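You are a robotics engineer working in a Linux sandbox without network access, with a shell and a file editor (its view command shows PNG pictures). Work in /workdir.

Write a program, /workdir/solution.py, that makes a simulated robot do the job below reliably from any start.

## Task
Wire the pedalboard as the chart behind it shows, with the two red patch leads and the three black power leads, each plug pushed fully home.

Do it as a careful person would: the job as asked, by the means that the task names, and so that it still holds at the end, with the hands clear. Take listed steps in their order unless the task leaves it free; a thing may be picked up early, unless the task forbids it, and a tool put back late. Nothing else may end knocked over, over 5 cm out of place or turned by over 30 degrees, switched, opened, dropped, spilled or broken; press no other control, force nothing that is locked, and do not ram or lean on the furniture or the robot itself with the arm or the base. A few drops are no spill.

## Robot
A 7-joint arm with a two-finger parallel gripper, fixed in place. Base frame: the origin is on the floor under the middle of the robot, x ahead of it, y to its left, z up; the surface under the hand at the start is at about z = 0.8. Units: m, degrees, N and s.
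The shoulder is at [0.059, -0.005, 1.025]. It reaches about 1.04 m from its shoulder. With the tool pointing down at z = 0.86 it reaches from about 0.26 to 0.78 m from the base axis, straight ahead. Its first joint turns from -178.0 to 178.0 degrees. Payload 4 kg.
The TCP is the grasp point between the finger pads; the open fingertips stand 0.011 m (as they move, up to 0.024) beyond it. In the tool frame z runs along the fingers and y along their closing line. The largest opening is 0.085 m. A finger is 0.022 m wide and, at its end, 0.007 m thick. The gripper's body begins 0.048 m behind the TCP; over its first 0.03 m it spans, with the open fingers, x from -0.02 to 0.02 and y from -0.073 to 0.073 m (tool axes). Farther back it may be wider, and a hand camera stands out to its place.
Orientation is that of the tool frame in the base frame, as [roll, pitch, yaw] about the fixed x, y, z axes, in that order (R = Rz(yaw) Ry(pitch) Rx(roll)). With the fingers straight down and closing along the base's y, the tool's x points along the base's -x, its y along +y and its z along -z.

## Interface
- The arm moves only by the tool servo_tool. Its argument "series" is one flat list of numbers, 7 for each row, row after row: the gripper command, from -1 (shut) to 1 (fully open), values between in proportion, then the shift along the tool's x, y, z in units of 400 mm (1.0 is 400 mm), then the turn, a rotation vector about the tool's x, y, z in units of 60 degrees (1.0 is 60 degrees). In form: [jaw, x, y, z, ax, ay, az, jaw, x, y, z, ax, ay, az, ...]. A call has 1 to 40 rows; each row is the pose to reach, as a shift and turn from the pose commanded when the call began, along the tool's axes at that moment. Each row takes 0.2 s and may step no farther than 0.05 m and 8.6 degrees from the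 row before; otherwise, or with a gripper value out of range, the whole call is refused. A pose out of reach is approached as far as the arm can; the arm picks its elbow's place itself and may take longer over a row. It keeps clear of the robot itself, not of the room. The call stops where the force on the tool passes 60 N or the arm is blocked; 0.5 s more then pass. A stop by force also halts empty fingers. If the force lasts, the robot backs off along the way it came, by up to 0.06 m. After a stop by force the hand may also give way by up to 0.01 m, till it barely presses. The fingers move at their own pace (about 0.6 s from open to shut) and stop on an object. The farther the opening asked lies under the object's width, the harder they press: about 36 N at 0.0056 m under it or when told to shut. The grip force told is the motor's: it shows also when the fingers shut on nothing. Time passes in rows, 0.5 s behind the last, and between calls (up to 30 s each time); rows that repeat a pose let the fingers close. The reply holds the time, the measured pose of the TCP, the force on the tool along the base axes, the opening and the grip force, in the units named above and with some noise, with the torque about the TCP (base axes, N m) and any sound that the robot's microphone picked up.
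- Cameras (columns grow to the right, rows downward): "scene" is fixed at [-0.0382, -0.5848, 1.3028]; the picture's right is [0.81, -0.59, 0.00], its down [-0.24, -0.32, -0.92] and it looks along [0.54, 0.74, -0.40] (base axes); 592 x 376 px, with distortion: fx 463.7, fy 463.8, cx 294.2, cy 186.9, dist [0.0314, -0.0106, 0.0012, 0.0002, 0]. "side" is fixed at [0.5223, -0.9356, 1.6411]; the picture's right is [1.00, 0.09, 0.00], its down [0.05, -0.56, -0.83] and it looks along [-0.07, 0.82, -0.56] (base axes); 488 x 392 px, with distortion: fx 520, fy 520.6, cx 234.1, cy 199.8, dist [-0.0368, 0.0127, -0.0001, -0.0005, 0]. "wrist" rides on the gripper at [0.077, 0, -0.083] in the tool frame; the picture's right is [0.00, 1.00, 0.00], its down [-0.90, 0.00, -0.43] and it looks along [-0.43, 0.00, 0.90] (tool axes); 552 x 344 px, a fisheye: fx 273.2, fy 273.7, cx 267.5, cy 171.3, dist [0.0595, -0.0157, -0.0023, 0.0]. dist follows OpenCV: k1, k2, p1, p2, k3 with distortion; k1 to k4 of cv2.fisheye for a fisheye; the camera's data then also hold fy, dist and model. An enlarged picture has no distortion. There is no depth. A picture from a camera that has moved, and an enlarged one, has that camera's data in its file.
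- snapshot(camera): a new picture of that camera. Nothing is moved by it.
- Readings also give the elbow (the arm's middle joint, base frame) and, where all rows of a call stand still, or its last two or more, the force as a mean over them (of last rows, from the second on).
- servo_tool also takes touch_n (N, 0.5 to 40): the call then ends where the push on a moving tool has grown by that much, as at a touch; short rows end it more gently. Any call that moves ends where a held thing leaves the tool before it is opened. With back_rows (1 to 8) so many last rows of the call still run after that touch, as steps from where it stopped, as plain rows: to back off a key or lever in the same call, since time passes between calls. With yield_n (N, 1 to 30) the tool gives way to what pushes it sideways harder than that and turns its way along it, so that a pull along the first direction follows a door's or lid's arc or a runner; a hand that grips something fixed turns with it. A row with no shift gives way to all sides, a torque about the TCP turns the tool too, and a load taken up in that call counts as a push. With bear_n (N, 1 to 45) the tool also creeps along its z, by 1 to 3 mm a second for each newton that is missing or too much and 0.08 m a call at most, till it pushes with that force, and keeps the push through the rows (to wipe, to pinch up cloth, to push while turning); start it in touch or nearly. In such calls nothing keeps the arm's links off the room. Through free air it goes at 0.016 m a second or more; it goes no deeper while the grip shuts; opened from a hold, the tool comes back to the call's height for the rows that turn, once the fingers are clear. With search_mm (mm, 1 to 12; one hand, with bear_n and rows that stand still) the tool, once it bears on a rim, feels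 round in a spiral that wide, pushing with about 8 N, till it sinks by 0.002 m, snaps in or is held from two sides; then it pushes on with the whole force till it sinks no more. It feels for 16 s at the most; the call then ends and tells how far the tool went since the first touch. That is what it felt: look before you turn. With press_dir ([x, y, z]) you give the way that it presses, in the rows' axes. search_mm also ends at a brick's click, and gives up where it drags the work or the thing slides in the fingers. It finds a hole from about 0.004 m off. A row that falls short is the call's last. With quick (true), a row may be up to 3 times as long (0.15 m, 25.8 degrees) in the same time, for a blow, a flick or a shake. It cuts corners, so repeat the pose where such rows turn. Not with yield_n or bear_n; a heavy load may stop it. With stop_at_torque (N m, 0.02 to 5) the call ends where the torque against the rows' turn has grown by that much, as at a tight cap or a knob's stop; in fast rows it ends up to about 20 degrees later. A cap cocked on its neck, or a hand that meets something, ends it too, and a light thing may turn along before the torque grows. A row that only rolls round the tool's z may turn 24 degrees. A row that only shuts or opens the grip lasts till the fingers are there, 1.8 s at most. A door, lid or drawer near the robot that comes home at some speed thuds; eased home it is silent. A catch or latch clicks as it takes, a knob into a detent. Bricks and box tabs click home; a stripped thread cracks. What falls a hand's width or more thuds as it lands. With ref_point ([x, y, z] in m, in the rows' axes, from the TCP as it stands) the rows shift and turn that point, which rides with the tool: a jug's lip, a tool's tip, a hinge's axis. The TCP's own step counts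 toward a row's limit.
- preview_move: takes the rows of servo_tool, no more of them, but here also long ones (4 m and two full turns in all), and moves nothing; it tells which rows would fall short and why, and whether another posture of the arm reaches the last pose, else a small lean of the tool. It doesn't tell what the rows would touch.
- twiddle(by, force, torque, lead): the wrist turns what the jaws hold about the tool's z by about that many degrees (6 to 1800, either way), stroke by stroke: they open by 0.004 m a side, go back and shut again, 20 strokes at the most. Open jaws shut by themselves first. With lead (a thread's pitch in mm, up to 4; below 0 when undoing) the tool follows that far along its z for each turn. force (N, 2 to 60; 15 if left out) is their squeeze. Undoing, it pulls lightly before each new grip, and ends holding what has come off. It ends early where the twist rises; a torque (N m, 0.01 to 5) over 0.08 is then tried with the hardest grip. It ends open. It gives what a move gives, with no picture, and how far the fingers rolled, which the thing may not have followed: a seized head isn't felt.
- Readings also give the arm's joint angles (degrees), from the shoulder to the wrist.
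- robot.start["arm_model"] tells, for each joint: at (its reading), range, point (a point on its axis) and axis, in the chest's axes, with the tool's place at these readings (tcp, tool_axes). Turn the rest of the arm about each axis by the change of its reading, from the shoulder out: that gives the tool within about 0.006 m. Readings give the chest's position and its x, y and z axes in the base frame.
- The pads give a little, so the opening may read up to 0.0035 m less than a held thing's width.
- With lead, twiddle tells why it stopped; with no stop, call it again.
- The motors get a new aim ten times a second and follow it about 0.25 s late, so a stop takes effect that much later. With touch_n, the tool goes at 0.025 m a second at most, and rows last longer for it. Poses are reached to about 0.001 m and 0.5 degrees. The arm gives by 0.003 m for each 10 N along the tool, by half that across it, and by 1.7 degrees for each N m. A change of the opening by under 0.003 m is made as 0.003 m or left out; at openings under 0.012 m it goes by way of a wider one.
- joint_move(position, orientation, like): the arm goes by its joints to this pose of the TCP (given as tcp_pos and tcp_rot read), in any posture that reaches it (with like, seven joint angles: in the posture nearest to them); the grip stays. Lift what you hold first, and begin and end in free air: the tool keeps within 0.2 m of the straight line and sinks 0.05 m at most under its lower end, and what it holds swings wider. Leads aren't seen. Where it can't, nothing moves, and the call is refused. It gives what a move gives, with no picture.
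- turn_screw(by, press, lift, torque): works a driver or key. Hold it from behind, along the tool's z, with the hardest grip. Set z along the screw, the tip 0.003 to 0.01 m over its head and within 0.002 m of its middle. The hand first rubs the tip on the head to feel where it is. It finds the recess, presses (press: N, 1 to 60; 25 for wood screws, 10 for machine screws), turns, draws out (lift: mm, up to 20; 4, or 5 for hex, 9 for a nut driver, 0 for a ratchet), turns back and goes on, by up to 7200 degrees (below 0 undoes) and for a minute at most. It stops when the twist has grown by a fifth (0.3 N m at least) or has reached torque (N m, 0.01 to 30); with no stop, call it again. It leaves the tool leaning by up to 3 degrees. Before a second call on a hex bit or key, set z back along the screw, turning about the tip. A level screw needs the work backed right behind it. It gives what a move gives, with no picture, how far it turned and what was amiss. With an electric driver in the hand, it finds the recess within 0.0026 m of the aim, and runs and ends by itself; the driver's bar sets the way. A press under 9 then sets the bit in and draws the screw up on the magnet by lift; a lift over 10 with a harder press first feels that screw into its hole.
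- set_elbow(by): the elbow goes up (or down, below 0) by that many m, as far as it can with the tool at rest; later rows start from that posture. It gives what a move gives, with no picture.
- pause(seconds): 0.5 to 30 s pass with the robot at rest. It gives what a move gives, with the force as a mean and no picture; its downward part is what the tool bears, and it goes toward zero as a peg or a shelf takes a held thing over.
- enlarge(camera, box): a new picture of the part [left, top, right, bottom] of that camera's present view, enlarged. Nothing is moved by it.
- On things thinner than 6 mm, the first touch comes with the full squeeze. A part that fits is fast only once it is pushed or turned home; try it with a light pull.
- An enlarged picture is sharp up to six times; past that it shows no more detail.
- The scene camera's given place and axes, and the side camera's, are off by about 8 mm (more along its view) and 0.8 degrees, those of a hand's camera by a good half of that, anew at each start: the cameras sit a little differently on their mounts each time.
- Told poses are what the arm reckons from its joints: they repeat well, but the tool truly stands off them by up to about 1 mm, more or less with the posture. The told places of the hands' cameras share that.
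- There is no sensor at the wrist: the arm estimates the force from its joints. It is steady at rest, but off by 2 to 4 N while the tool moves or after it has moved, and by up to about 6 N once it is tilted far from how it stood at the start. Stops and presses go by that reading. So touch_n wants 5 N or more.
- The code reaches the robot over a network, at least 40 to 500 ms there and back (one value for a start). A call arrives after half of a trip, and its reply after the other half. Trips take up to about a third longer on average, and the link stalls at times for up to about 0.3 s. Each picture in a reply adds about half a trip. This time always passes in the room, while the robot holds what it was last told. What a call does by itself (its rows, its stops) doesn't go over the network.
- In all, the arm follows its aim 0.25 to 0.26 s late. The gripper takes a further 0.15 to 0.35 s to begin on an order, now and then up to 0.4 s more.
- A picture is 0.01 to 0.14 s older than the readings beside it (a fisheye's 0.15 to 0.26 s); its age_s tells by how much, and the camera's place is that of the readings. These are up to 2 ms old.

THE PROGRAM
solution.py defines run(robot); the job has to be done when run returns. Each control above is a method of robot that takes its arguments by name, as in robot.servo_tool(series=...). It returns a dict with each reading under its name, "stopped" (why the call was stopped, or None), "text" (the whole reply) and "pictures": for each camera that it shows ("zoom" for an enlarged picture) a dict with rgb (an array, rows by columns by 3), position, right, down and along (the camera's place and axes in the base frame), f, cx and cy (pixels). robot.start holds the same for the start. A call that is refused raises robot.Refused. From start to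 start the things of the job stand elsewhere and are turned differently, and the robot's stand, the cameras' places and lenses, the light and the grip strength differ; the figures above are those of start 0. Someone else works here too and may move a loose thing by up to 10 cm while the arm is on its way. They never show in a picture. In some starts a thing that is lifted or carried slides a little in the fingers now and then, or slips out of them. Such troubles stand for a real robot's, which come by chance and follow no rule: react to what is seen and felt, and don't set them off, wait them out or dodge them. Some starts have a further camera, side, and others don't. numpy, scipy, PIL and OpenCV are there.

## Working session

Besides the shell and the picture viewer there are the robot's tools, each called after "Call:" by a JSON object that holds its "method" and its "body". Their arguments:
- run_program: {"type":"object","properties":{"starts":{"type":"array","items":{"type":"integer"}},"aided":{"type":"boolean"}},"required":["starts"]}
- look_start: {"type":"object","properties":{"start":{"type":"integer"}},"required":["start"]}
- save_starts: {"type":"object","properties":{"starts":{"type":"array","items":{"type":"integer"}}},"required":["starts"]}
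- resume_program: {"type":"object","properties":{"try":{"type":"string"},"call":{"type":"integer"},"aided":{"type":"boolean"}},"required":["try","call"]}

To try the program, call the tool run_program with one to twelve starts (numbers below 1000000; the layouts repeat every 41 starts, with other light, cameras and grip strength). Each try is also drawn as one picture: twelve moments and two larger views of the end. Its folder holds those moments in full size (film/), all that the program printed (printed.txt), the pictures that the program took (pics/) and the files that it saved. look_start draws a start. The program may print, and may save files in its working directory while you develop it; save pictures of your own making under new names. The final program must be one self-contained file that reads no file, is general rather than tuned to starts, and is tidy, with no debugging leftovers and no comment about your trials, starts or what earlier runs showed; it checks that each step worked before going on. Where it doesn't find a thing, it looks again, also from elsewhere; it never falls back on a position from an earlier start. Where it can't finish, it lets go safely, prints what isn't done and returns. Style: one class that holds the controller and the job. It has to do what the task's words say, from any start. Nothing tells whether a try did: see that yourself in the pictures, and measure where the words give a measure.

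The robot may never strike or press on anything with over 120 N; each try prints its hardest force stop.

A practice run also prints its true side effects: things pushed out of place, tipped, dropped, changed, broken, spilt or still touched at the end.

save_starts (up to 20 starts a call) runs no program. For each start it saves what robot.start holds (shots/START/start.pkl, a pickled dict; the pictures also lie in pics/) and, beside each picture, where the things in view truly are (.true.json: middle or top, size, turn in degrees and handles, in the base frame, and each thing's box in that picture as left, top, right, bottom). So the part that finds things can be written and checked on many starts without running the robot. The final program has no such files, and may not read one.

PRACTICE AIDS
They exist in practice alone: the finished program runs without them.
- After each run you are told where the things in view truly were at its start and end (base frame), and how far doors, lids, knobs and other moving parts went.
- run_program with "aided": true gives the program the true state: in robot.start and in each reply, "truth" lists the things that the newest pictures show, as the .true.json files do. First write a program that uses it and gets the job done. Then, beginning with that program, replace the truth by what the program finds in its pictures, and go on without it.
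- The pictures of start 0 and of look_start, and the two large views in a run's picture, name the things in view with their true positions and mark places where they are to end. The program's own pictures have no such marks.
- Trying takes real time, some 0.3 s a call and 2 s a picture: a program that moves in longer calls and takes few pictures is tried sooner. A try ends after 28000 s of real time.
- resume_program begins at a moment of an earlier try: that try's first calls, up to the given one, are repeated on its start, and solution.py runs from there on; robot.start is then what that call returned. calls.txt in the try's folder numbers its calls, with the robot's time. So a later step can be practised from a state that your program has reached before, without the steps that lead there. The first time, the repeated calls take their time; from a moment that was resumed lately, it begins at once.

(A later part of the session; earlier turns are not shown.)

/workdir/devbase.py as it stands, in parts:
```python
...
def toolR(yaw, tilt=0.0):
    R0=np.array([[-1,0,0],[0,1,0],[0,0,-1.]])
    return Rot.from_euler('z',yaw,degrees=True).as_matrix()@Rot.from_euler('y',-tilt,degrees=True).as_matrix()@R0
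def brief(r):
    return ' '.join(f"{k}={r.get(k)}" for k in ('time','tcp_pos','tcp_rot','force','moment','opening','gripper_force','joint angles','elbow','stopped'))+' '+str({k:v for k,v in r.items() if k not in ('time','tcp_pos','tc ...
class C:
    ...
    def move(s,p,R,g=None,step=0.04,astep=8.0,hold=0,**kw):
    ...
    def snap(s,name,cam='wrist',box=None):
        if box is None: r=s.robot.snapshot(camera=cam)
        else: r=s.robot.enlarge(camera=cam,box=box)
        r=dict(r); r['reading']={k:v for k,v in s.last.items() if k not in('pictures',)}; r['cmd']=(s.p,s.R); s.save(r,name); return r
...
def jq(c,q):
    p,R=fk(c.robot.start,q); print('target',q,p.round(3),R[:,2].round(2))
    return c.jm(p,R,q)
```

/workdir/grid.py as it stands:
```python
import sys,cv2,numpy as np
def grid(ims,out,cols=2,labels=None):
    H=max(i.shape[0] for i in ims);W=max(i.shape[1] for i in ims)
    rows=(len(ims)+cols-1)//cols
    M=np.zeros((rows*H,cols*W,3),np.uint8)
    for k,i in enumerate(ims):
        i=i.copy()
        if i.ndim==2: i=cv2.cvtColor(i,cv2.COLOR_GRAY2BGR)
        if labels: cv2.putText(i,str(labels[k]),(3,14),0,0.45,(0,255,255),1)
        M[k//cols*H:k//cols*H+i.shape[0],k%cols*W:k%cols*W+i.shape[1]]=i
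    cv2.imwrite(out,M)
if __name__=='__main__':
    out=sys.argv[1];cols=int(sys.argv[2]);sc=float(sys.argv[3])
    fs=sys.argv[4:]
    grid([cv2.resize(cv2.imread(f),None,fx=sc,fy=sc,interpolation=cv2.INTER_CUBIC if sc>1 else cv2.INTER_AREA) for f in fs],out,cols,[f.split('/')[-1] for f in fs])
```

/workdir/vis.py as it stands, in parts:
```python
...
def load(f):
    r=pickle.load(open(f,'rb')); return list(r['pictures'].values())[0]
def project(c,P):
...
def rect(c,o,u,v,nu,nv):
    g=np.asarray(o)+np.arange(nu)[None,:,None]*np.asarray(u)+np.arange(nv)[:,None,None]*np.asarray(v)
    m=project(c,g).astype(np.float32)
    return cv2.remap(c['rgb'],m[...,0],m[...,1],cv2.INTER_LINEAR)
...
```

```bash
cd /workdir && sed 's/moment.*joint angles/ q/' runs/006_start0/printed.txt | cut -c1-270; cat > ring.py <<'E'
from vis import *
def ring_score(img,r):
    g=cv2.GaussianBlur(np.log(img.astype(np.float32).mean(2)+10),(0,0),1.2)
    gx=cv2.Sobel(g,cv2.CV_32F,1,0)/8;gy=cv2.Sobel(g,cv2.CV_32F,0,1)/8
    m=np.hypot(gx,gy); w=1/(m+0.02)
    n=int(r+4); y,x=np.mgrid[-n:n+1,-n:n+1].astype(np.float32); d=np.hypot(x,y)+1e-6
    k=np.exp(-(d-r)**2/2/1.0**2); k/=k.sum()
    return cv2.filter2D(gx*w,-1,k*x/d)+cv2.filter2D(gy*w,-1,k*y/d)
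def peak(s):
    j,i=np.unravel_index(np.argmax(s[1:-1,1:-1]),(s.shape[0]-2,s.shape[1]-2)); j+=1;i+=1
    dx=0.5*(s[j,i-1]-s[j,i+1])/(s[j,i-1]-2*s[j,i]+s[j,i+1]); dy=0.5*(s[j-1,i]-s[j+1,i])/(s[j-1,i]-2*s[j,i]+s[j+1,i])
    return i+dx,j+dy,s[j,i]
E
python3 - <<'E'
from vis import *
from grid import grid
ims=[];ns=[]
for k,y in enumerate([0.25,0.135,0.01,-0.125]):
  for j in range(5):
    c=load(f'runs/006_start0/z{k}{j}.pkl')
    ims.append(rect(c,[0.562,y+0.07,0.885],[0,-0.0004,0],[0,0,-0.0004],350,200)[:,:,::-1]);ns.append(f'{k}{j}')
grid(ims,'tmp/a.png',5,ns)
E
```

```text
target [0, -15, 0, 130, 0, 25, np.float64(-150.0)] [4.350e-01 1.000e-03 1.061e+00] [ 0.64  0.   -0.77]
jm time=4.1 tcp_pos=[0.4346, 0.0011, 1.0621] tcp_rot=[-157.5, 33.8, -143.2] force=[-0.3, 0.4, 0.8]  q=[-3.2, -15.0, -2.2, 129.7, -2.8, 25.4, -147.1] elbow=[-0.0491, 0.0009, 1.431] stopped=None {}
target [0, -15, 0, 130, -160, -25, 0] [ 0.438 -0.044  1.069] [ 0.65 -0.14 -0.74]
jm time=12.9 tcp_pos=[0.438, -0.0444, 1.0691] tcp_rot=[-157.2, 36.6, -157.6] force=[-0.2, 0.4, 0.7]  q=[2.5, -15.2, 1.6, 130.2, -157.4, -25.2, -3.0] elbow=[-0.0498, -0.0099, 1.4311] stopped=None {}
target [-48, 26, -72, 91, -155, -81, -26] [0.451 0.003 1.052] [ 0.01  0.   -1.  ]
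jm time=16.9 tcp_pos=[0.4516, 0.003, 1.051] tcp_rot=[179.9, 0.4, -179.6] force=[-1.1, 0.8, 0.3]  q=[-47.6, 25.4, -70.7, 91.0, -155.7, -80.6, -24.9] elbow=[0.1711, -0.1361, 1.4081] stopped=None {}
move [0.4  0.05 1.05] time=18.2 tcp_pos=[0.3994, 0.0497, 1.0506] tcp_rot=[179.9, 0.1, 179.9] force=[0.0, 1.4, 1.5]  q=[-50.2, 18.0, -75.3, 98.5, -162.3, -77.3, -28.5] elbow=[0.1309, -0.102, 1.4271] stopped=None {"joints allow a turn about the tool's z of": [160.0, -250.
move [0.52 0.25 0.91] time=20.8 tcp_pos=[0.5205, 0.2499, 0.9089] tcp_rot=[180.0, -0.2, 179.8] force=[-0.7, -0.2, 1.1]  q=[0.8, 46.8, -53.0, 80.8, -142.1, -71.2, -57.3] elbow=[0.3632, -0.0041, 1.3161] stopped=None {"joints allow a turn about the tool's z of": [140.0, -25
move [0.5  0.29 0.9 ] time=22.9 tcp_pos=[0.4994, 0.2899, 0.9008] tcp_rot=[179.8, 10.1, 145.0] force=[0.6, 0.4, -0.1]  q=[16.3, 41.1, -39.3, 85.8, -141.1, -64.5, -101.4] elbow=[0.324, 0.0701, 1.345] stopped=None {"joints allow a turn about the tool's z of": [100.0, -300.
move [0.5  0.21 0.9 ] time=25.9 tcp_pos=[0.5004, 0.2094, 0.8999] tcp_rot=[179.9, 9.7, -145.0] force=[-0.3, 0.7, 1.2]  q=[-14.0, 43.0, -63.2, 100.1, -132.3, -56.0, -30.6] elbow=[0.3322, -0.0769, 1.3372] stopped=None {"joints allow a turn about the tool's z of": [180.0, -
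move [0.5  0.25 0.88] time=28.2 tcp_pos=[0.5001, 0.2506, 0.8802] tcp_rot=[180.0, 25.0, -179.9] force=[-0.2, -0.3, 0.0]  q=[22.7, 29.5, -22.5, 111.5, -124.7, -33.2, -86.1] elbow=[0.251, 0.0729, 1.3922] stopped=None {"joints allow a turn about the tool's z of": [130.0, -2
move [0.5  0.25 0.87] time=30.2 tcp_pos=[0.5005, 0.2502, 0.8698] tcp_rot=[-179.7, 0.1, -179.9] force=[0.9, 0.6, 0.4]  q=[6.0, 43.7, -41.1, 87.9, -148.2, -60.6, -55.2] elbow=[0.3471, 0.023, 1.332] stopped=None {"joints allow a turn about the tool's z of": [140.0, -260.0]
move [0.52  0.135 0.91 ] time=32.2 tcp_pos=[0.5189, 0.1345, 0.9099] tcp_rot=[179.9, -0.1, 179.6] force=[-1.0, 1.2, -0.1]  q=[-10.8, 38.1, -44.5, 90.8, -151.2, -63.2, -41.3] elbow=[0.3098, -0.0551, 1.358] stopped=None {"joints allow a turn about the tool's z of": [150.0,
move [0.5   0.175 0.9  ] time=34.4 tcp_pos=[0.5, 0.1756, 0.8994] tcp_rot=[180.0, 10.3, 145.1] force=[0.6, 0.5, 0.8]  q=[7.2, 31.6, -30.4, 99.0, -148.3, -53.3, -87.4] elbow=[0.277, 0.0209, 1.3851] stopped=None {"joints allow a turn about the tool's z of": [110.0, -290.0]
move [0.5   0.095 0.9  ] time=37.4 tcp_pos=[0.5003, 0.0939, 0.8996] tcp_rot=[179.8, 10.3, -144.9] force=[-0.3, -0.1, 0.7]  q=[-29.3, 35.3, -57.0, 107.2, -143.1, -47.0, -9.1] elbow=[0.2642, -0.1241, 1.3712] stopped=None {"joints allow a turn about the tool's z of": [190.
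move [0.5   0.135 0.88 ] time=39.7 tcp_pos=[0.4998, 0.1353, 0.8799] tcp_rot=[-179.9, 24.7, 179.8] force=[0.0, 0.6, 0.3]  q=[15.9, 22.1, -9.7, 122.4, -132.5, -18.7, -67.6] elbow=[0.213, 0.0381, 1.415] stopped=None {"joints allow a turn about the tool's z of": [150.0, -27
move [0.5   0.135 0.87 ] time=41.8 tcp_pos=[0.4998, 0.1348, 0.8701] tcp_rot=[-179.9, 0.2, -179.9] force=[0.5, 0.6, 1.4]  q=[-4.6, 36.2, -33.5, 98.0, -155.7, -53.0, -38.5] elbow=[0.3041, -0.026, 1.366] stopped=None {"joints allow a turn about the tool's z of": [150.0, -2
move [0.52 0.01 0.91] time=43.8 tcp_pos=[0.5205, 0.0097, 0.9099] tcp_rot=[179.9, 0.0, -179.9] force=[0.2, 0.3, 0.4]  q=[-22.2, 33.4, -36.1, 94.7, -158.0, -59.2, -20.7] elbow=[0.2689, -0.0929, 1.378] stopped=None {"joints allow a turn about the tool's z of": [170.0, -230
move [0.5  0.05 0.9 ] time=46.0 tcp_pos=[0.4996, 0.0503, 0.8996] tcp_rot=[-179.9, 9.8, 145.0] force=[0.0, -1.9, 0.6]  q=[-5.4, 25.6, -23.1, 106.8, -155.4, -45.7, -67.0] elbow=[0.238, -0.023, 1.405] stopped=None {"joints allow a turn about the tool's z of": [120.0, -280.
move [ 0.5  -0.03  0.9 ] time=49.0 tcp_pos=[0.5006, -0.03, 0.9003] tcp_rot=[-179.8, 10.1, -144.9] force=[0.9, 0.4, 1.6]  q=[-43.2, 32.2, -50.1, 107.2, -153.2, -45.0, 16.6] elbow=[0.215, -0.1561, 1.384] stopped=None {"joints allow a turn about the tool's z of": [210.0, -
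move [0.5  0.01 0.88] time=51.2 tcp_pos=[0.5002, 0.01, 0.8806] tcp_rot=[179.9, 24.9, -180.0] force=[-0.1, -0.6, 0.1]  q=[-10.1, 19.7, -14.6, 127.2, -145.8, -10.4, -35.0] elbow=[0.1971, -0.0301, 1.4209] stopped=None {"joints allow a turn about the tool's z of": [160.0, -
move [0.5  0.01 0.87] time=53.2 tcp_pos=[0.4996, 0.0098, 0.869] tcp_rot=[-179.8, -0.1, 180.0] force=[-0.2, 0.1, 0.7]  q=[-17.5, 32.9, -27.7, 102.0, -160.5, -50.0, -19.2] elbow=[0.2739, -0.0739, 1.3798] stopped=None {"joints allow a turn about the tool's z of": [170.0, -
move [ 0.52  -0.125  0.91 ] time=55.2 tcp_pos=[0.5198, -0.1254, 0.9102] tcp_rot=[179.9, 0.1, -180.0] force=[-0.9, -0.5, 1.4]  q=[-34.1, 33.6, -29.4, 91.6, -161.8, -59.5, -0.5] elbow=[0.2469, -0.1342, 1.3768] stopped=None {"joints allow a turn about the tool's z of": [18
move [ 0.5   -0.085  0.9  ] time=57.5 tcp_pos=[0.4999, -0.0841, 0.9002] tcp_rot=[179.8, 10.0, 144.9] force=[0.6, 0.3, 0.0]  q=[-23.5, 24.6, -21.2, 108.0, -159.5, -41.8, -44.9] elbow=[0.2159, -0.0739, 1.4079] stopped=None {"joints allow a turn about the tool's z of": [14
move [ 0.5   -0.165  0.9  ] time=60.5 tcp_pos=[0.5004, -0.1654, 0.8999] tcp_rot=[179.8, 10.1, -145.1] force=[-0.7, 1.3, 0.7]  q=[-57.1, 36.4, -47.6, 99.2, -156.4, -50.3, 37.5] elbow=[0.1873, -0.2101, 1.3658] stopped=None {"joints allow a turn about the tool's z of": [23
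move [ 0.5   -0.125  0.88 ] time=62.7 tcp_pos=[0.4995, -0.1248, 0.8797] tcp_rot=[-179.4, 24.9, -179.6] force=[-0.6, 0.3, -0.5]  q=[-46.7, 25.0, -32.5, 122.9, -154.7, -12.8, -3.9] elbow=[0.175, -0.1309, 1.408] stopped=None {"joints allow a turn about the tool's z of": [1
move [ 0.5   -0.125  0.87 ] time=64.7 tcp_pos=[0.4999, -0.1251, 0.87] tcp_rot=[179.7, 0.0, 179.9] force=[0.3, 0.3, 1.2]  q=[-38.5, 36.3, -34.4, 98.3, -155.6, -53.0, -5.8] elbow=[0.2489, -0.158, 1.3661] stopped=None {"joints allow a turn about the tool's z of": [180.0, -
move [0.45 0.05 1.  ] time=67.7 tcp_pos=[0.4507, 0.0499, 0.9995] tcp_rot=[-179.8, 0.0, 179.9] force=[-0.9, -1.4, 0.4]  q=[-24.6, 19.5, -42.9, 97.6, -165.6, -68.6, -22.1] elbow=[0.1809, -0.063, 1.4229] stopped=None {"joints allow a turn about the tool's z of": [160.0, -2
move [0.45 0.05 1.  ] time=69.9 tcp_pos=[0.4496, 0.0507, 1.0004] tcp_rot=[-179.7, 0.0, 179.9] force=[-1.5, -1.1, 0.8]  q=[-24.6, 19.3, -42.9, 97.6, -165.7, -68.7, -22.1] elbow=[0.18, -0.063, 1.423] stopped=None {'mean force': [-0.74, -0.8, 1.08], "joints allow a turn ab
move [0.45 0.05 1.  ] time=72.2 tcp_pos=[0.4503, 0.0492, 1.0003] tcp_rot=[179.6, -0.3, -179.7] force=[-0.2, 0.3, 0.8]  q=[-25.3, 19.6, -43.1, 97.4, -166.2, -68.8, -20.9] elbow=[0.1808, -0.065, 1.423] stopped=None {'mean force': [-0.11, 0.33, 0.85], "joints allow a turn 
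move [0.45 0.05 1.  ] time=74.0 tcp_pos=[0.4497, 0.0507, 1.0003] tcp_rot=[179.9, 0.1, 179.8] force=[1.3, 0.1, 2.0]  q=[-24.9, 19.2, -43.0, 97.8, -166.0, -68.4, -21.8] elbow=[0.1791, -0.063, 1.4241] stopped=None {'mean force': [1.14, 0.23, 1.88], "joints allow a turn abo
move [0.45 0.05 1.  ] time=76.0 tcp_pos=[0.4501, 0.0493, 0.9993] tcp_rot=[179.9, 0.1, -179.8] force=[-0.1, 0.0, 1.0]  q=[-25.1, 19.3, -43.0, 97.9, -166.0, -68.2, -21.3] elbow=[0.1788, -0.0638, 1.4231] stopped=None {'mean force': [0.3, 0.16, 1.13], "joints allow a turn a
move [0.45 0.05 1.  ] time=77.8 tcp_pos=[0.4499, 0.0506, 1.0002] tcp_rot=[179.9, 0.1, 179.8] force=[0.2, -1.5, 0.4]  q=[-24.9, 19.2, -43.0, 97.8, -166.1, -68.4, -21.8] elbow=[0.1791, -0.0629, 1.424] stopped=None {'mean force': [0.2, -1.37, 0.35], "joints allow a turn ab
```

View /workdir/tmp/a.png

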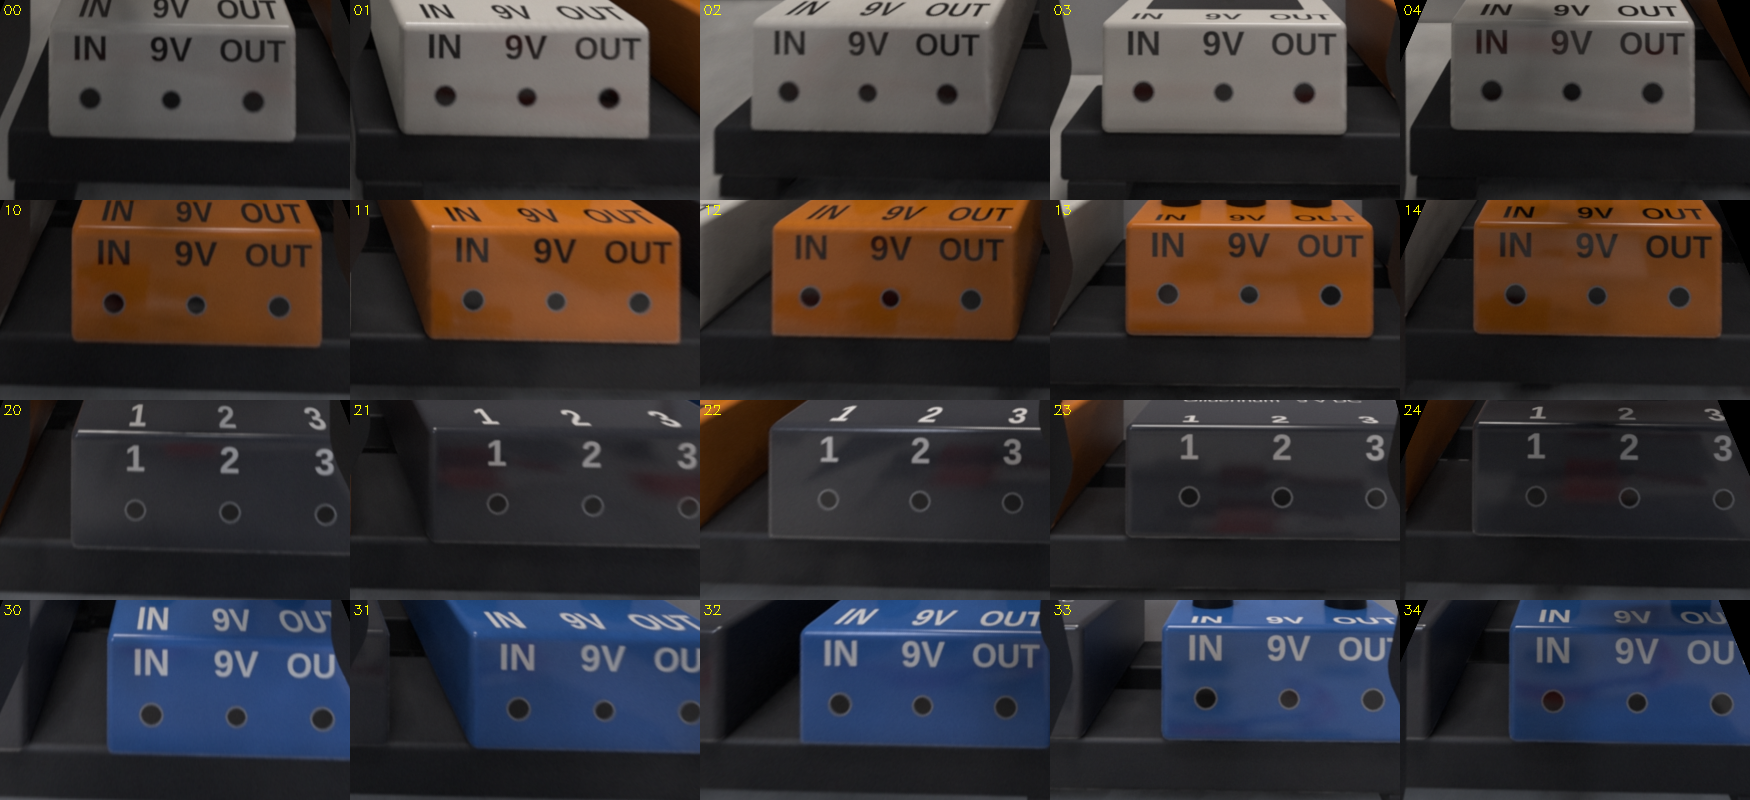

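```bash
cd /workdir && cat > ba0.py <<'E'
from ring import *
from scipy.optimize import least_squares
np.set_printoptions(precision=4,suppress=True,linewidth=200)
obs=[];cams=[]
ys=[[0.283,0.251,0.219],[0.159,0.127,0.094],[0.025,-0.011,-0.048],[-0.112,-0.145,-0.178]]
res=0.00015
for k in range(4):
  for j in range(5):
    r=pickle.load(open(f'runs/006_start0/z{k}{j}.pkl','rb'));c=r['pictures']['zoom']
    cams.append(c)
    Rt=Rot.from_euler('xyz',r['reading']['tcp_rot'],degrees=True).as_matrix()
    if j==0: print('cam in tool',Rt.T@(c['position']-r['reading']['tcp_pos']),Rt.T@c['along'],Rt.T@c['right'],c['f'],c['rgb'].shape)
    for i in range(3):
        rad=0.0033 if (i==1 or k==2) else 0.0037
        o=np.array([0.562,ys[k][i]+0.015,0.845+0.012]);u=np.array([0,-res,0]);v=np.array([0,0,-res])
        im=rect(c,o,u,v,200,160)
        s=ring_score(im,rad/res); x,y,sc=peak(s)
        P=o+x*u+y*v
        best=max((ring_score(im,rr/res)[int(round(y)),int(round(x))],rr) for rr in np.arange(0.0028,0.0045,0.0001))
        px=project(c,P)
        ok=sc>0.3 and 15<px[0]<c['rgb'].shape[1]-15
        print(k,j,i,P,round(sc,2),np.round(best,4),ok)
        if ok: obs.append((len(cams)-1,k*3+i,px))
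def cor(c,x):
    c=dict(c);R=np.stack([c['right'],c['down'],c['along']],1)
    c['position']=c['position']+R@x[:3]; R=R@Rot.from_rotvec(x[3:6]).as_matrix()
    c['right'],c['down'],c['along']=R.T
    return c
def f(x):
    P=x[6:].reshape(12,3); cc=[cor(c,x) for c in cams]
    return np.concatenate([project(cc[a],P[b])-px for a,b,px in obs])
x0=np.r_[np.zeros(6),np.array([[0.562,y,0.845] for yy in ys for y in yy]).ravel()]
r=least_squares(f,x0,loss='soft_l1',f_scale=1.0)
print(r.x[:3],np.degrees(r.x[3:6]));P=r.x[6:].reshape(12,3);print(P);print(np.diff(P[:,1]),np.std(r.fun));
for (a,b,_),e in zip(obs,r.fun.reshape(-1,2)): print(a,b,e.round(1),end='; ')
J=r.jac;print(np.sqrt(np.diag(np.linalg.inv(J.T@J)))[:9])
print(np.polyfit(P[:,1],P[:,0],1))
pickle.dump(r.x,open('tmp/ba0.pkl','wb'))
E
python3 ba0.py
```

```text
cam in tool [ 0.0784  0.0002 -0.0833] [-0.4305 -0.0021  0.9027] [-0.0008  1.      0.002 ] 610.9 (552, 552, 3)
0 0 0 [0.562  0.2842 0.8458] 0.85 [0.8529 0.0037] True
0 0 1 [0.562  0.2517 0.8451] 0.87 [0.8722 0.0032] True
0 0 2 [0.562  0.2189 0.8444] 0.84 [0.8461 0.0038] True
0 1 0 [0.562  0.282  0.8468] 0.86 [0.8581 0.0037] True
0 1 1 [0.562  0.2494 0.8463] 0.86 [0.8611 0.0032] True
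0 1 2 [0.562  0.2165 0.8458] 0.88 [0.8809 0.0035] True
0 2 0 [0.562  0.2847 0.8484] 0.84 [0.8467 0.0036] True
0 2 1 [0.562  0.2531 0.848 ] 0.85 [0.8482 0.0032] True
0 2 2 [0.562  0.2213 0.8474] 0.86 [0.8559 0.0037] True
0 3 0 [0.562  0.2828 0.8484] 0.88 [0.8785 0.0037] True
0 3 1 [0.562  0.2507 0.8482] 0.85 [0.8477 0.0033] True
0 3 2 [0.562  0.2185 0.848 ] 0.87 [0.8691 0.0037] True
0 4 0 [0.562  0.2835 0.8489] 0.88 [0.8756 0.0037] True
0 4 1 [0.562  0.2514 0.8484] 0.88 [0.886  0.0032] True
0 4 2 [0.562  0.2191 0.848 ] 0.87 [0.8677 0.0038] True
cam in tool [ 0.0778  0.0003 -0.0832] [-0.4299 -0.0013  0.903 ] [-0.0008  1.      0.0011] 610.9 (552, 552, 3)
1 0 0 [0.562  0.1596 0.8438] 0.86 [0.8597 0.0036] True
1 0 1 [0.562  0.1267 0.8431] 0.83 [0.8334 0.0032] True
1 0 2 [0.562  0.0935 0.8424] 0.82 [0.823  0.0037] True
1 1 0 [0.562  0.1559 0.8451] 0.83 [0.8271 0.0037] True
1 1 1 [0.562  0.1227 0.8445] 0.79 [0.7921 0.0032] True
1 1 2 [0.562  0.0893 0.8439] 0.8 [0.7989 0.0037] True
1 2 0 [0.562  0.1611 0.8464] 0.83 [0.8374 0.0035] True
1 2 1 [0.562  0.1291 0.8458] 0.86 [0.8811 0.003 ] True
1 2 2 [0.562  0.0968 0.8452] 0.83 [0.833  0.0037] True
1 3 0 [0.562  0.158  0.8475] 0.85 [0.8491 0.0037] True
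1 3 1 [0.562  0.1255 0.8472] 0.85 [0.8548 0.0032] True
1 3 2 [0.562  0.0928 0.8469] 0.89 [0.8929 0.0036] True
1 4 0 [0.562  0.1589 0.8474] 0.86 [0.8607 0.0037] True
1 4 1 [0.562  0.1263 0.8468] 0.86 [0.8552 0.0033] True
1 4 2 [0.562  0.0935 0.8463] 0.85 [0.8516 0.0038] True
cam in tool [ 0.078   0.0003 -0.0832] [-0.4298 -0.0013  0.9029] [-0.0012  1.      0.0008] 610.9 (552, 552, 3)
2 0 0 [0.562  0.0261 0.8411] 0.8 [0.804  0.0032] True
2 0 1 [ 0.562  -0.0118  0.8402] 0.83 [0.8338 0.0032] True
2 0 2 [ 0.562  -0.0501  0.8393] 0.84 [0.8423 0.0032] True
2 1 0 [0.562  0.0211 0.8436] 0.83 [0.8384 0.0032] True
2 1 1 [ 0.562  -0.017   0.8429] 0.8 [0.8117 0.0032] True
2 1 2 [ 0.562  -0.0555  0.8421] 0.75 [0.7635 0.0032] True
2 2 0 [0.562  0.0289 0.8454] 0.76 [0.785  0.0031] True
2 2 1 [ 0.562  -0.0078  0.8447] 0.82 [0.8339 0.0031] True
2 2 2 [ 0.562  -0.0448  0.844 ] 0.84 [0.8494 0.0032] True
2 3 0 [0.562  0.0244 0.8465] 0.88 [0.888  0.0032] True
2 3 1 [ 0.562  -0.0127  0.8462] 0.88 [0.8871 0.0032] True
2 3 2 [ 0.562  -0.0502  0.8459] 0.85 [0.8511 0.0033] True
2 4 0 [0.562  0.0258 0.8467] 0.86 [0.8561 0.0033] True
2 4 1 [ 0.562  -0.0116  0.8461] 0.86 [0.8567 0.0033] True
2 4 2 [ 0.562  -0.0493  0.8454] 0.84 [0.8375 0.0033] True
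cam in tool [ 0.078   0.0005 -0.0833] [-0.4308 -0.0027  0.9025] [-0.0019  1.      0.002 ] 610.9 (552, 552, 3)
3 0 0 [ 0.562  -0.1154  0.8392] 0.82 [0.8245 0.0038] True
3 0 1 [ 0.562  -0.1494  0.8384] 0.83 [0.8288 0.0033] True
3 0 2 [ 0.562  -0.1838  0.8375] 0.83 [0.8367 0.0038] True
3 1 0 [ 0.562  -0.1223  0.8416] 0.84 [0.8391 0.0037] True
3 1 1 [ 0.562  -0.1563  0.8409] 0.8 [0.8011 0.0032] True
3 1 2 [ 0.562  -0.1911  0.8402] 0.57 [0.5771 0.0038] True
3 2 0 [ 0.562  -0.1108  0.8435] 0.84 [0.84   0.0036] True
3 2 1 [ 0.562  -0.1438  0.8428] 0.83 [0.8365 0.0032] True
3 2 2 [ 0.562  -0.1771  0.8422] 0.83 [0.8358 0.0038] True
3 3 0 [ 0.562  -0.1171  0.8459] 0.89 [0.8938 0.0037] True
3 3 1 [ 0.562  -0.1504  0.8455] 0.84 [0.8443 0.0033] True
3 3 2 [ 0.562  -0.184   0.8452] 0.83 [0.8392 0.0038] True
3 4 0 [ 0.562  -0.1161  0.8447] 0.85 [0.8615 0.0038] True
3 4 1 [ 0.562  -0.1497  0.8441] 0.87 [0.8745 0.0033] True
3 4 2 [ 0.562  -0.1835  0.8436] 0.82 [0.8391 0.0039] True
[0.0027 0.0017 0.0049] [-0.0042 -0.1794  0.5525]
[[ 0.5598  0.2836  0.8499]
 [ 0.559   0.2529  0.8498]
 [ 0.5583  0.2222  0.8496]
 [ 0.5583  0.159   0.8496]
 [ 0.5575  0.1283  0.8494]
 [ 0.5567  0.0975  0.8492]
 [ 0.5564  0.026   0.8498]
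 [ 0.5555 -0.0088  0.8496]
 [ 0.5546 -0.0436  0.8494]
 [ 0.5542 -0.1153  0.85  ]
 [ 0.5535 -0.146   0.8497]
 [ 0.5527 -0.1768  0.8495]]
[-0.0307 -0.0307 -0.0632 -0.0308 -0.0308 -0.0715 -0.0348 -0.0348 -0.0717 -0.0307 -0.0308] 1.0674138158716315
0 0 [-1.8  0.5]; 0 1 [-1.4  0.5]; 0 2 [-0.9  0.4]; 1 0 [-0.6  0.1]; 1 1 [-0.5 -0.1]; 1 2 [-0.5  0. ]; 2 0 [-0.  -0.3]; 2 1 [ 0.1 -0.3]; 2 2 [ 0.1 -0.2]; 3 0 [ 1.8 -0.6]; 3 1 [ 1.8 -0.4]; 3 2 [ 1.7 -0.4]; 4 0 [0.5 0.4]; 4 1 [0.3 0.4]; 4 2 [0.1 0.3]; 5 3 [-2.7 -0. ]; 5 4 [-2.5 -0.2]; 5 5 [-2.3 -0.3]; 6 3 [-0.1 -0.2]; 6 4 [-0.  -0.2]; 6 5 [-0.1 -0.2]; 7 3 [0.1 0.9]; 7 4 [0.1 0.9]; 7 5 [-0.   0.9]; 8 3 [ 1.8 -0.9]; 8 4 [ 1.8 -0.8]; 8 5 [ 1.7 -0.7]; 9 3 [-0.2  0.4]; 9 4 [-0.3  0.4]; 9 5 [-0.2  0.3]; 10 6 [-1.7  1. ]; 10 7 [-1.9  0.9]; 10 8 [-2.2  0.9]; 11 6 [ 0.3 -0.2]; 11 7 [ 0.3 -0.2]; 11 8 [ 0.3 -0.1]; 12 6 [ 0.6 -0. ]; 12 7 [ 0.5 -0.1]; 12 8 [ 0.4 -0.3]; 13 6 [2.8 0.5]; 13 7 [2.7 0.6]; 13 8 [2.4 0.6]; 14 6 [-0.9 -0.9]; 14 7 [-0.7 -1. ]; 14 8 [-0.5 -1.1]; 15 9 [-2.9 -0.7]; 15 10 [-2.7 -0.6]; 15 11 [-2.7 -0.7]; 16 9 [ 0.3 -0. ]; 16 10 [0.2 0.1]; 16 11 [0.3 0.3]; 17 9 [-0.2 -0.2]; 17 10 [-0.2 -0.2]; 17 11 [-0.1 -0.3]; 18 9 [2.4 0.3]; 18 10 [2.5 0.3]; 18 11 [2.3 0.4]; 19 9 [-0.   0.3]; 19 10 [0.1 0.1]; 19 11 [0.1 0. ]; [0.0011 0.0008 0.0005 0.0032 0.004  0.007  0.0004 0.0003 0.0006]
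[0.0143 0.5556]
```

```bash
cd /workdir && cat devbase.py > solution.py; cat >> solution.py <<'E'
def plugs(r): return [(t['name'][:5],t['centre'],t['tilt']) for t in r['truth'] if 'plug' in t['name'] or 'board' in t['name']]
def run(robot):
    c=C(robot)
    q=robot.start['joint angles']; s=np.sign(q[6])
    jq(c,[0,-15,0,130,0,25,s*150])
    jq(c,[0,-15,0,130,-160,-25,0])
    jq(c,[-48,26,-72,91,-155,-81,-26])
    c.move([0.50,0.085,0.85],toolR(0),g=-0.67,hold=2)
    c.move([0.50,0.085,0.835],toolR(0),hold=2)
    c.move([0.50,0.085,0.81],toolR(0),touch_n=6,step=0.002)
    print(brief(robot.pause(seconds=1)))
    h=np.radians(-85); d=np.array([np.cos(h),np.sin(h),0])
    P=np.array([0.518,0.156,0.825])-0.010*d
    c.move([0.50,0.085,0.88],toolR(0),g=-0.3)
    c.move(P+[0,0,0.04],toolR(-85),hold=1)
    c.snap('pre')
    c.move(P,toolR(-85),step=0.015,hold=1)
    c.snap('at')
    c.move(P,toolR(-85),g=-1,hold=2)
    c.snap('held'); c.snap('heldz',box=[200,170,340,330])
    c.move(P+[0,0,0.04],toolR(-85),step=0.015)
    print(plugs(c.snap('s1','scene')))
    c.move([0.46,0.19,0.865],toolR(-45),step=0.015)
    c.move([0.495,0.221,0.865],toolR(-1),step=0.015,hold=1)
    print(plugs(c.snap('s2','scene')))
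    c.snap('al'); c.snap('alz',box=[200,170,340,330])
    c.snap('s3','scene',box=[250,150,350,230])
    c.snap('s4','side',box=[220,170,320,250])
E
```

```text
(no output)
```

Call:
{"method": "run_program", "body": {"starts": [0], "aided": true}}

```text
start 0: the program ran to its end; ended at 41 s after 24 calls; force stops 1, the hardest at 72 N; side effects: none; picture: runs/007_start0/film.png
truly, at the start (base frame, m): red patch lead middle [0.482, 0.27, 0.803]; patch plug middle [0.47, 0.152, 0.807], turned 105.0 degrees; patch plug middle [0.518, 0.156, 0.807], turned 175.0 degrees; red patch lead middle [0.461, -0.103, 0.804]; patch plug middle [0.438, 0.015, 0.807], turned 178.0 degrees; patch plug middle [0.486, 0.014, 0.807], turned 179.0 degrees; black power lead middle [0.339, 0.38, 0.802]; power plug middle [0.338, 0.268, 0.805], turned -179.0 degrees; power plug middle [0.384, 0.278, 0.805], turned 107.0 degrees; black power lead middle [0.404, 0.05, 0.802]; power plug middle [0.378, 0.157, 0.805], turned 176.0 degrees; power plug middle [0.426, 0.16, 0.805], turned 14.0 degrees; black power lead middle [0.43, -0.216, 0.802]; power plug middle [0.414, -0.105, 0.805], turned 166.0 degrees; power plug middle [0.462, -0.109, 0.805], turned 5.0 degrees; pedalboard middle [0.619, 0.053, 0.845], turned -91.0 degrees
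truly, at the end (base frame, m): red patch lead middle [0.482, 0.27, 0.803]; patch plug middle [0.47, 0.152, 0.807], turned 105.0 degrees; patch plug middle [0.518, 0.156, 0.807], turned 175.0 degrees; red patch lead middle [0.461, -0.103, 0.804]; patch plug middle [0.438, 0.015, 0.807], turned 178.0 degrees; patch plug middle [0.486, 0.014, 0.807], turned 179.0 degrees; black power lead middle [0.339, 0.38, 0.802]; power plug middle [0.338, 0.268, 0.805], turned -179.0 degrees; power plug middle [0.384, 0.278, 0.805], turned 107.0 degrees; black power lead middle [0.404, 0.05, 0.802]; power plug middle [0.378, 0.157, 0.805], turned 176.0 degrees; power plug middle [0.426, 0.16, 0.805], turned 14.0 degrees; black power lead middle [0.43, -0.216, 0.802]; power plug middle [0.414, -0.105, 0.805], turned 166.0 degrees; power plug middle [0.462, -0.109, 0.805], turned 5.0 degrees; pedalboard middle [0.619, 0.053, 0.845], turned -91.0 degrees
 [-0.01, -0.11, 0.18]
opening: 0.0092
gripper_force: 0.0
joint angles: [3.3, 37.5, -27.2, 98.3, -154.1, -45.8, -128.3]
elbow: [0.3141, 0.008, 1.3601]
joints allow a turn about the tool's z of: [60.0, -340.0]
chest position: [0.0001, -0.0001, 1.0248]
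chest axes: [[1.0, 0.0, 0.0], [0.0, 1.0, 0.0], [0.0, 0.0, 1.0]]
stops so far: 1, the hardest at 72 N
stopped in row 2: the force on the tool passed its limit at 72 N (the readings are from after the stop); the commanded pose is now the measured one
move [0.5171 0.166  0.865 ] time=34.7 tcp_pos=[0.5179, 0.1667, 0.8655] tcp_rot=[-179.6, -0.4, 94.9] force=[-0.1, 0.7, 1.2] moment=[-0.07, 0.02, -0.03] opening=0.0 gripper_force=27.0 joint angles=[1.2, 38.9, -29.9, 92.4, -158.1, -54.9, -123.5] elbow=[0.322, -0.0011, 1.354] stopped=None {"joints allow a turn about the tool's z of": [60.0, -330.0], 'stops so far': '1, the hardest at 72 N'}
[('patch', [0.47, 0.152, 0.807], 90), ('patch', [0.518, 0.156, 0.807], 90), ('patch', [0.438, 0.015, 0.807], 90), ('patch', [0.486, 0.014, 0.807], 90), ('power', [0.338, 0.268, 0.805], 90), ('power', [0.384, 0.278, 0.805], 90), ('power', [0.378, 0.157, 0.805], 90), ('power', [0.426, 0.16, 0.805], 90), ('power', [0.414, -0.105, 0.805], 90), ('power', [0.462, -0.109, 0.805], 90), ('pedal', [0.619, 0.053, 0.845], 0)]
move [0.46  0.19  0.865] time=36.9 tcp_pos=[0.4597, 0.1896, 0.8655] tcp_rot=[180.0, 0.2, 135.0] force=[0.1, 0.4, 0.7] moment=[-0.05, -0.11, 0.02] opening=0.0 gripper_force=28.0 joint angles=[-1.1, 36.9, -40.5, 101.6, -150.2, -52.6, -97.4] elbow=[0.309, -0.0121, 1.3642] stopped=None {"joints allow a turn about the tool's z of": [100.0, -310.0], 'stops so far': '1, the hardest at 72 N'}
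move [0.495 0.221 0.865] time=39.1 tcp_pos=[0.4946, 0.2217, 0.8647] tcp_rot=[180.0, -0.2, 179.0] force=[0.1, -0.6, -0.7] moment=[0.09, -0.13, 0.16] opening=0.0 gripper_force=27.3 joint angles=[-2.1, 45.7, -50.1, 92.0, -141.4, -61.3, -60.0] elbow=[0.357, -0.018, 1.322] stopped=None {"joints allow a turn about the tool's z of": [140.0, -260.0], 'stops so far': '1, the hardest at 72 N'}
[('patch', [0.47, 0.152, 0.807], 90), ('patch', [0.518, 0.156, 0.807], 90), ('patch', [0.438, 0.015, 0.807], 90), ('patch', [0.486, 0.014, 0.807], 90), ('power', [0.338, 0.268, 0.805], 90), ('power', [0.384, 0.278, 0.805], 90), ('power', [0.378, 0.157, 0.805], 90), ('power', [0.426, 0.16, 0.805], 90), ('power', [0.414, -0.105, 0.805], 90), ('power', [0.462, -0.109, 0.805], 90), ('pedal', [0.619, 0.053, 0.845], 0)]
```

```bash
cd /workdir && cat > show.sh <<'E'
#!/bin/bash
grep -v "^[a-su-z][a-z_ ']*:\|^tcp\|^time\|^chest\|^joint" $1/printed.txt | sed 's/ joint angles=.*stopped=/ stopped=/; s/"joints allow[^]]*\]//' | cut -c1-${2:-330}
E
chmod +x show.sh; ./show.sh runs/007_start0; cat > showp.py <<'E'
import sys,pickle,cv2
from grid import grid
d=sys.argv[1];cols=int(sys.argv[2]);sc=float(sys.argv[3]);ns=sys.argv[4:]
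def im(n):
    r=pickle.load(open(f'{d}/{n}.pkl','rb')); i=list(r['pictures'].values())[0]['rgb'][:,:,::-1]
    return cv2.resize(i,None,fx=sc,fy=sc,interpolation=cv2.INTER_CUBIC if sc>=1 else cv2.INTER_AREA)
grid([im(n) for n in ns],'tmp/a.png',cols,ns)
E
python3 showp.py runs/007_start0 3 1 pre at held heldz al alz
```

```text
target [0, -15, 0, 130, 0, 25, np.float64(-150.0)] [4.350e-01 1.000e-03 1.061e+00] [ 0.64  0.   -0.77]
jm time=4.1 tcp_pos=[0.4346, 0.0011, 1.0621] tcp_rot=[-157.5, 33.8, -143.2] force=[-0.3, 0.4, 0.8] moment=[0.04, -0.31, 0.08] opening=0.0853 gripper_force=0.0 stopped=None {}
target [0, -15, 0, 130, -160, -25, 0] [ 0.438 -0.044  1.069] [ 0.65 -0.14 -0.74]
jm time=12.9 tcp_pos=[0.438, -0.0444, 1.0691] tcp_rot=[-157.2, 36.6, -157.6] force=[-0.2, 0.4, 0.7] moment=[-0.02, -0.46, 0.07] opening=0.0853 gripper_force=0.1 stopped=None {}
target [-48, 26, -72, 91, -155, -81, -26] [0.451 0.003 1.052] [ 0.01  0.   -1.  ]
jm time=16.9 tcp_pos=[0.4516, 0.003, 1.051] tcp_rot=[179.9, 0.4, -179.6] force=[-1.1, 0.8, 0.3] moment=[-0.17, -0.28, -0.09] opening=0.0853 gripper_force=0.0 stopped=None {}
move [0.5   0.085 0.85 ] time=19.2 tcp_pos=[0.4992, 0.0842, 0.8499] tcp_rot=[-179.9, -0.1, 179.7] force=[-0.6, 0.2, 0.5] moment=[0.04, -0.18, 0.05] opening=0.014 gripper_force=0.1 stopped=None {'mean force': [-0.06, 0.35, 0.41], }
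move [0.5   0.085 0.835] time=20.6 tcp_pos=[0.5003, 0.0853, 0.8355] tcp_rot=[-179.9, 0.0, -179.8] force=[-1.1, 1.3, 1.2] moment=[-0.13, -0.3, 0.02] opening=0.014 gripper_force=0.0 stopped=None {'mean force': [-1.04, 1.15, 0.75], }
move [0.5   0.085 0.81 ] time=23.0 tcp_pos=[0.5002, 0.0854, 0.8242] tcp_rot=[-179.9, -0.1, -179.8] force=[0.7, 0.4, 1.2] moment=[-0.16, 0.01, 0.06] opening=0.014 gripper_force=0.3 stopped=stopped in row 9: the force on the tool changed by as much as was asked; the commanded pose now lies on the row's line, as far along as the to
stopped in row 9: the force on the tool changed by as much as was asked; the commanded pose now lies on the row's line, as far along as the tool got
move [0.5   0.085 0.88 ] time=26.3 tcp_pos=[0.4998, 0.0847, 0.8797] tcp_rot=[179.9, 0.1, 179.7] force=[-0.3, 0.6, 0.7] moment=[-0.19, -0.15, 0.01] opening=0.03 gripper_force=0.0 stopped=None {}
move [0.5171 0.166  0.865 ] time=29.4 tcp_pos=[0.5171, 0.1654, 0.8654] tcp_rot=[-179.9, -0.2, 94.9] force=[0.0, 0.0, 0.2] moment=[-0.05, 0.0, 0.17] opening=0.03 gripper_force=0.0 stopped=None {}
move [0.5171 0.166  0.825 ] time=31.2 tcp_pos=[0.5201, 0.1662, 0.8508] tcp_rot=[175.0, 0.6, 94.4] force=[-14.4, -7.7, 47.2] moment=[-0.18, -2.46, -0.19] opening=0.0296 gripper_force=0.0 stopped=None {}
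move [0.5171 0.166  0.825 ] time=32.5 tcp_pos=[0.5213, 0.1658, 0.8496] tcp_rot=[175.1, 0.5, 94.5] force=[-0.6, -0.1, 0.3] moment=[-0.01, -0.11, 0.18] opening=0.0092 gripper_force=0.0 stopped=stopped in row 2: the force on the tool passed its limit at 72 N (the readings are from after the stop); the commanded pose is now the meas
stopped in row 2: the force on the tool passed its limit at 72 N (the readings are from after the stop); the commanded pose is now the measured one
move [0.5171 0.166  0.865 ] time=34.7 tcp_pos=[0.5179, 0.1667, 0.8655] tcp_rot=[-179.6, -0.4, 94.9] force=[-0.1, 0.7, 1.2] moment=[-0.07, 0.02, -0.03] opening=0.0 gripper_force=27.0 stopped=None {, 'stops so far': '1, the hardest at 72 N'}
[('patch', [0.47, 0.152, 0.807], 90), ('patch', [0.518, 0.156, 0.807], 90), ('patch', [0.438, 0.015, 0.807], 90), ('patch', [0.486, 0.014, 0.807], 90), ('power', [0.338, 0.268, 0.805], 90), ('power', [0.384, 0.278, 0.805], 90), ('power', [0.378, 0.157, 0.805], 90), ('power', [0.426, 0.16, 0.805], 90), ('power', [0.414, -0.105, 0
move [0.46  0.19  0.865] time=36.9 tcp_pos=[0.4597, 0.1896, 0.8655] tcp_rot=[180.0, 0.2, 135.0] force=[0.1, 0.4, 0.7] moment=[-0.05, -0.11, 0.02] opening=0.0 gripper_force=28.0 stopped=None {, 'stops so far': '1, the hardest at 72 N'}
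move [0.495 0.221 0.865] time=39.1 tcp_pos=[0.4946, 0.2217, 0.8647] tcp_rot=[180.0, -0.2, 179.0] force=[0.1, -0.6, -0.7] moment=[0.09, -0.13, 0.16] opening=0.0 gripper_force=27.3 stopped=None {, 'stops so far': '1, the hardest at 72 N'}
[('patch', [0.47, 0.152, 0.807], 90), ('patch', [0.518, 0.156, 0.807], 90), ('patch', [0.438, 0.015, 0.807], 90), ('patch', [0.486, 0.014, 0.807], 90), ('power', [0.338, 0.268, 0.805], 90), ('power', [0.384, 0.278, 0.805], 90), ('power', [0.378, 0.157, 0.805], 90), ('power', [0.426, 0.16, 0.805], 90), ('power', [0.414, -0.105, 0
```

View /workdir/tmp/a.png

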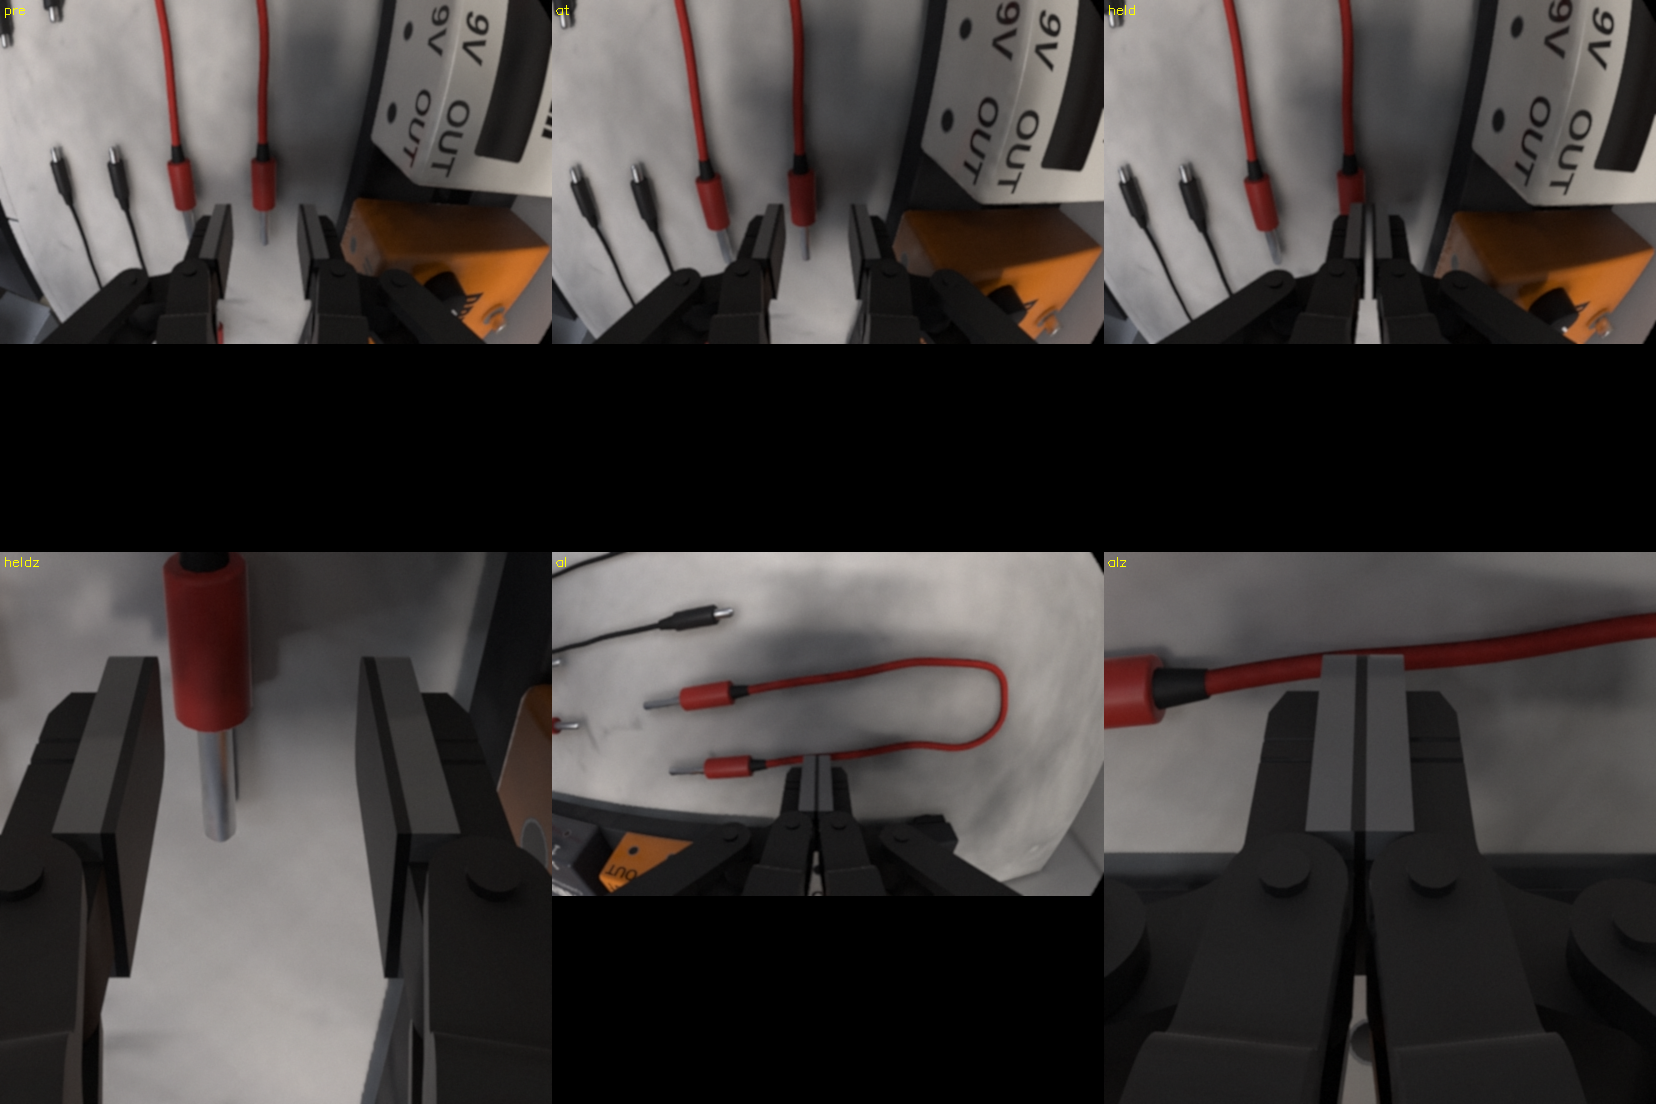

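```bash
cd /workdir && cat devbase.py > solution.py; cat >> solution.py <<'E'
def plugs(r): return [(t['name'][:5],t['centre'],t['tilt']) for t in r['truth'] if 'plug' in t['name'] or 'board' in t['name']]
def run(robot):
    c=C(robot)
    h=np.radians(-84); d=np.array([np.cos(h),np.sin(h),0])
    P=np.array([0.470,0.152,0.8255])-0.010*d
    c.move([0.47,0.085,0.9],toolR(0),g=-0.3)
    c.move(P+[0,0,0.04],toolR(-84),hold=1)
    c.snap('pre')
    c.move(P,toolR(-84),step=0.015,hold=1)
    c.snap('at')
    c.move(P,toolR(-84),g=-1,hold=2)
    c.snap('held'); c.snap('heldz',box=[200,170,340,330])
    c.move(P+[0,0,0.04],toolR(-84),step=0.015)
    print(plugs(c.snap('s1','scene',box=[200,150,380,280])))
    c.move([0.46,0.16,0.865],toolR(-45),step=0.015)
    c.move([0.500,0.158,0.865],toolR(-1),step=0.015,hold=1)
    print(plugs(c.snap('s2','scene',box=[200,150,380,280])))
    c.snap('al'); c.snap('alz',box=[222,220,314,312])
    c.snap('s3','scene',box=[250,150,350,230])
    c.snap('s4','side',box=[220,170,320,250])
E
```

```text
(no output)
```

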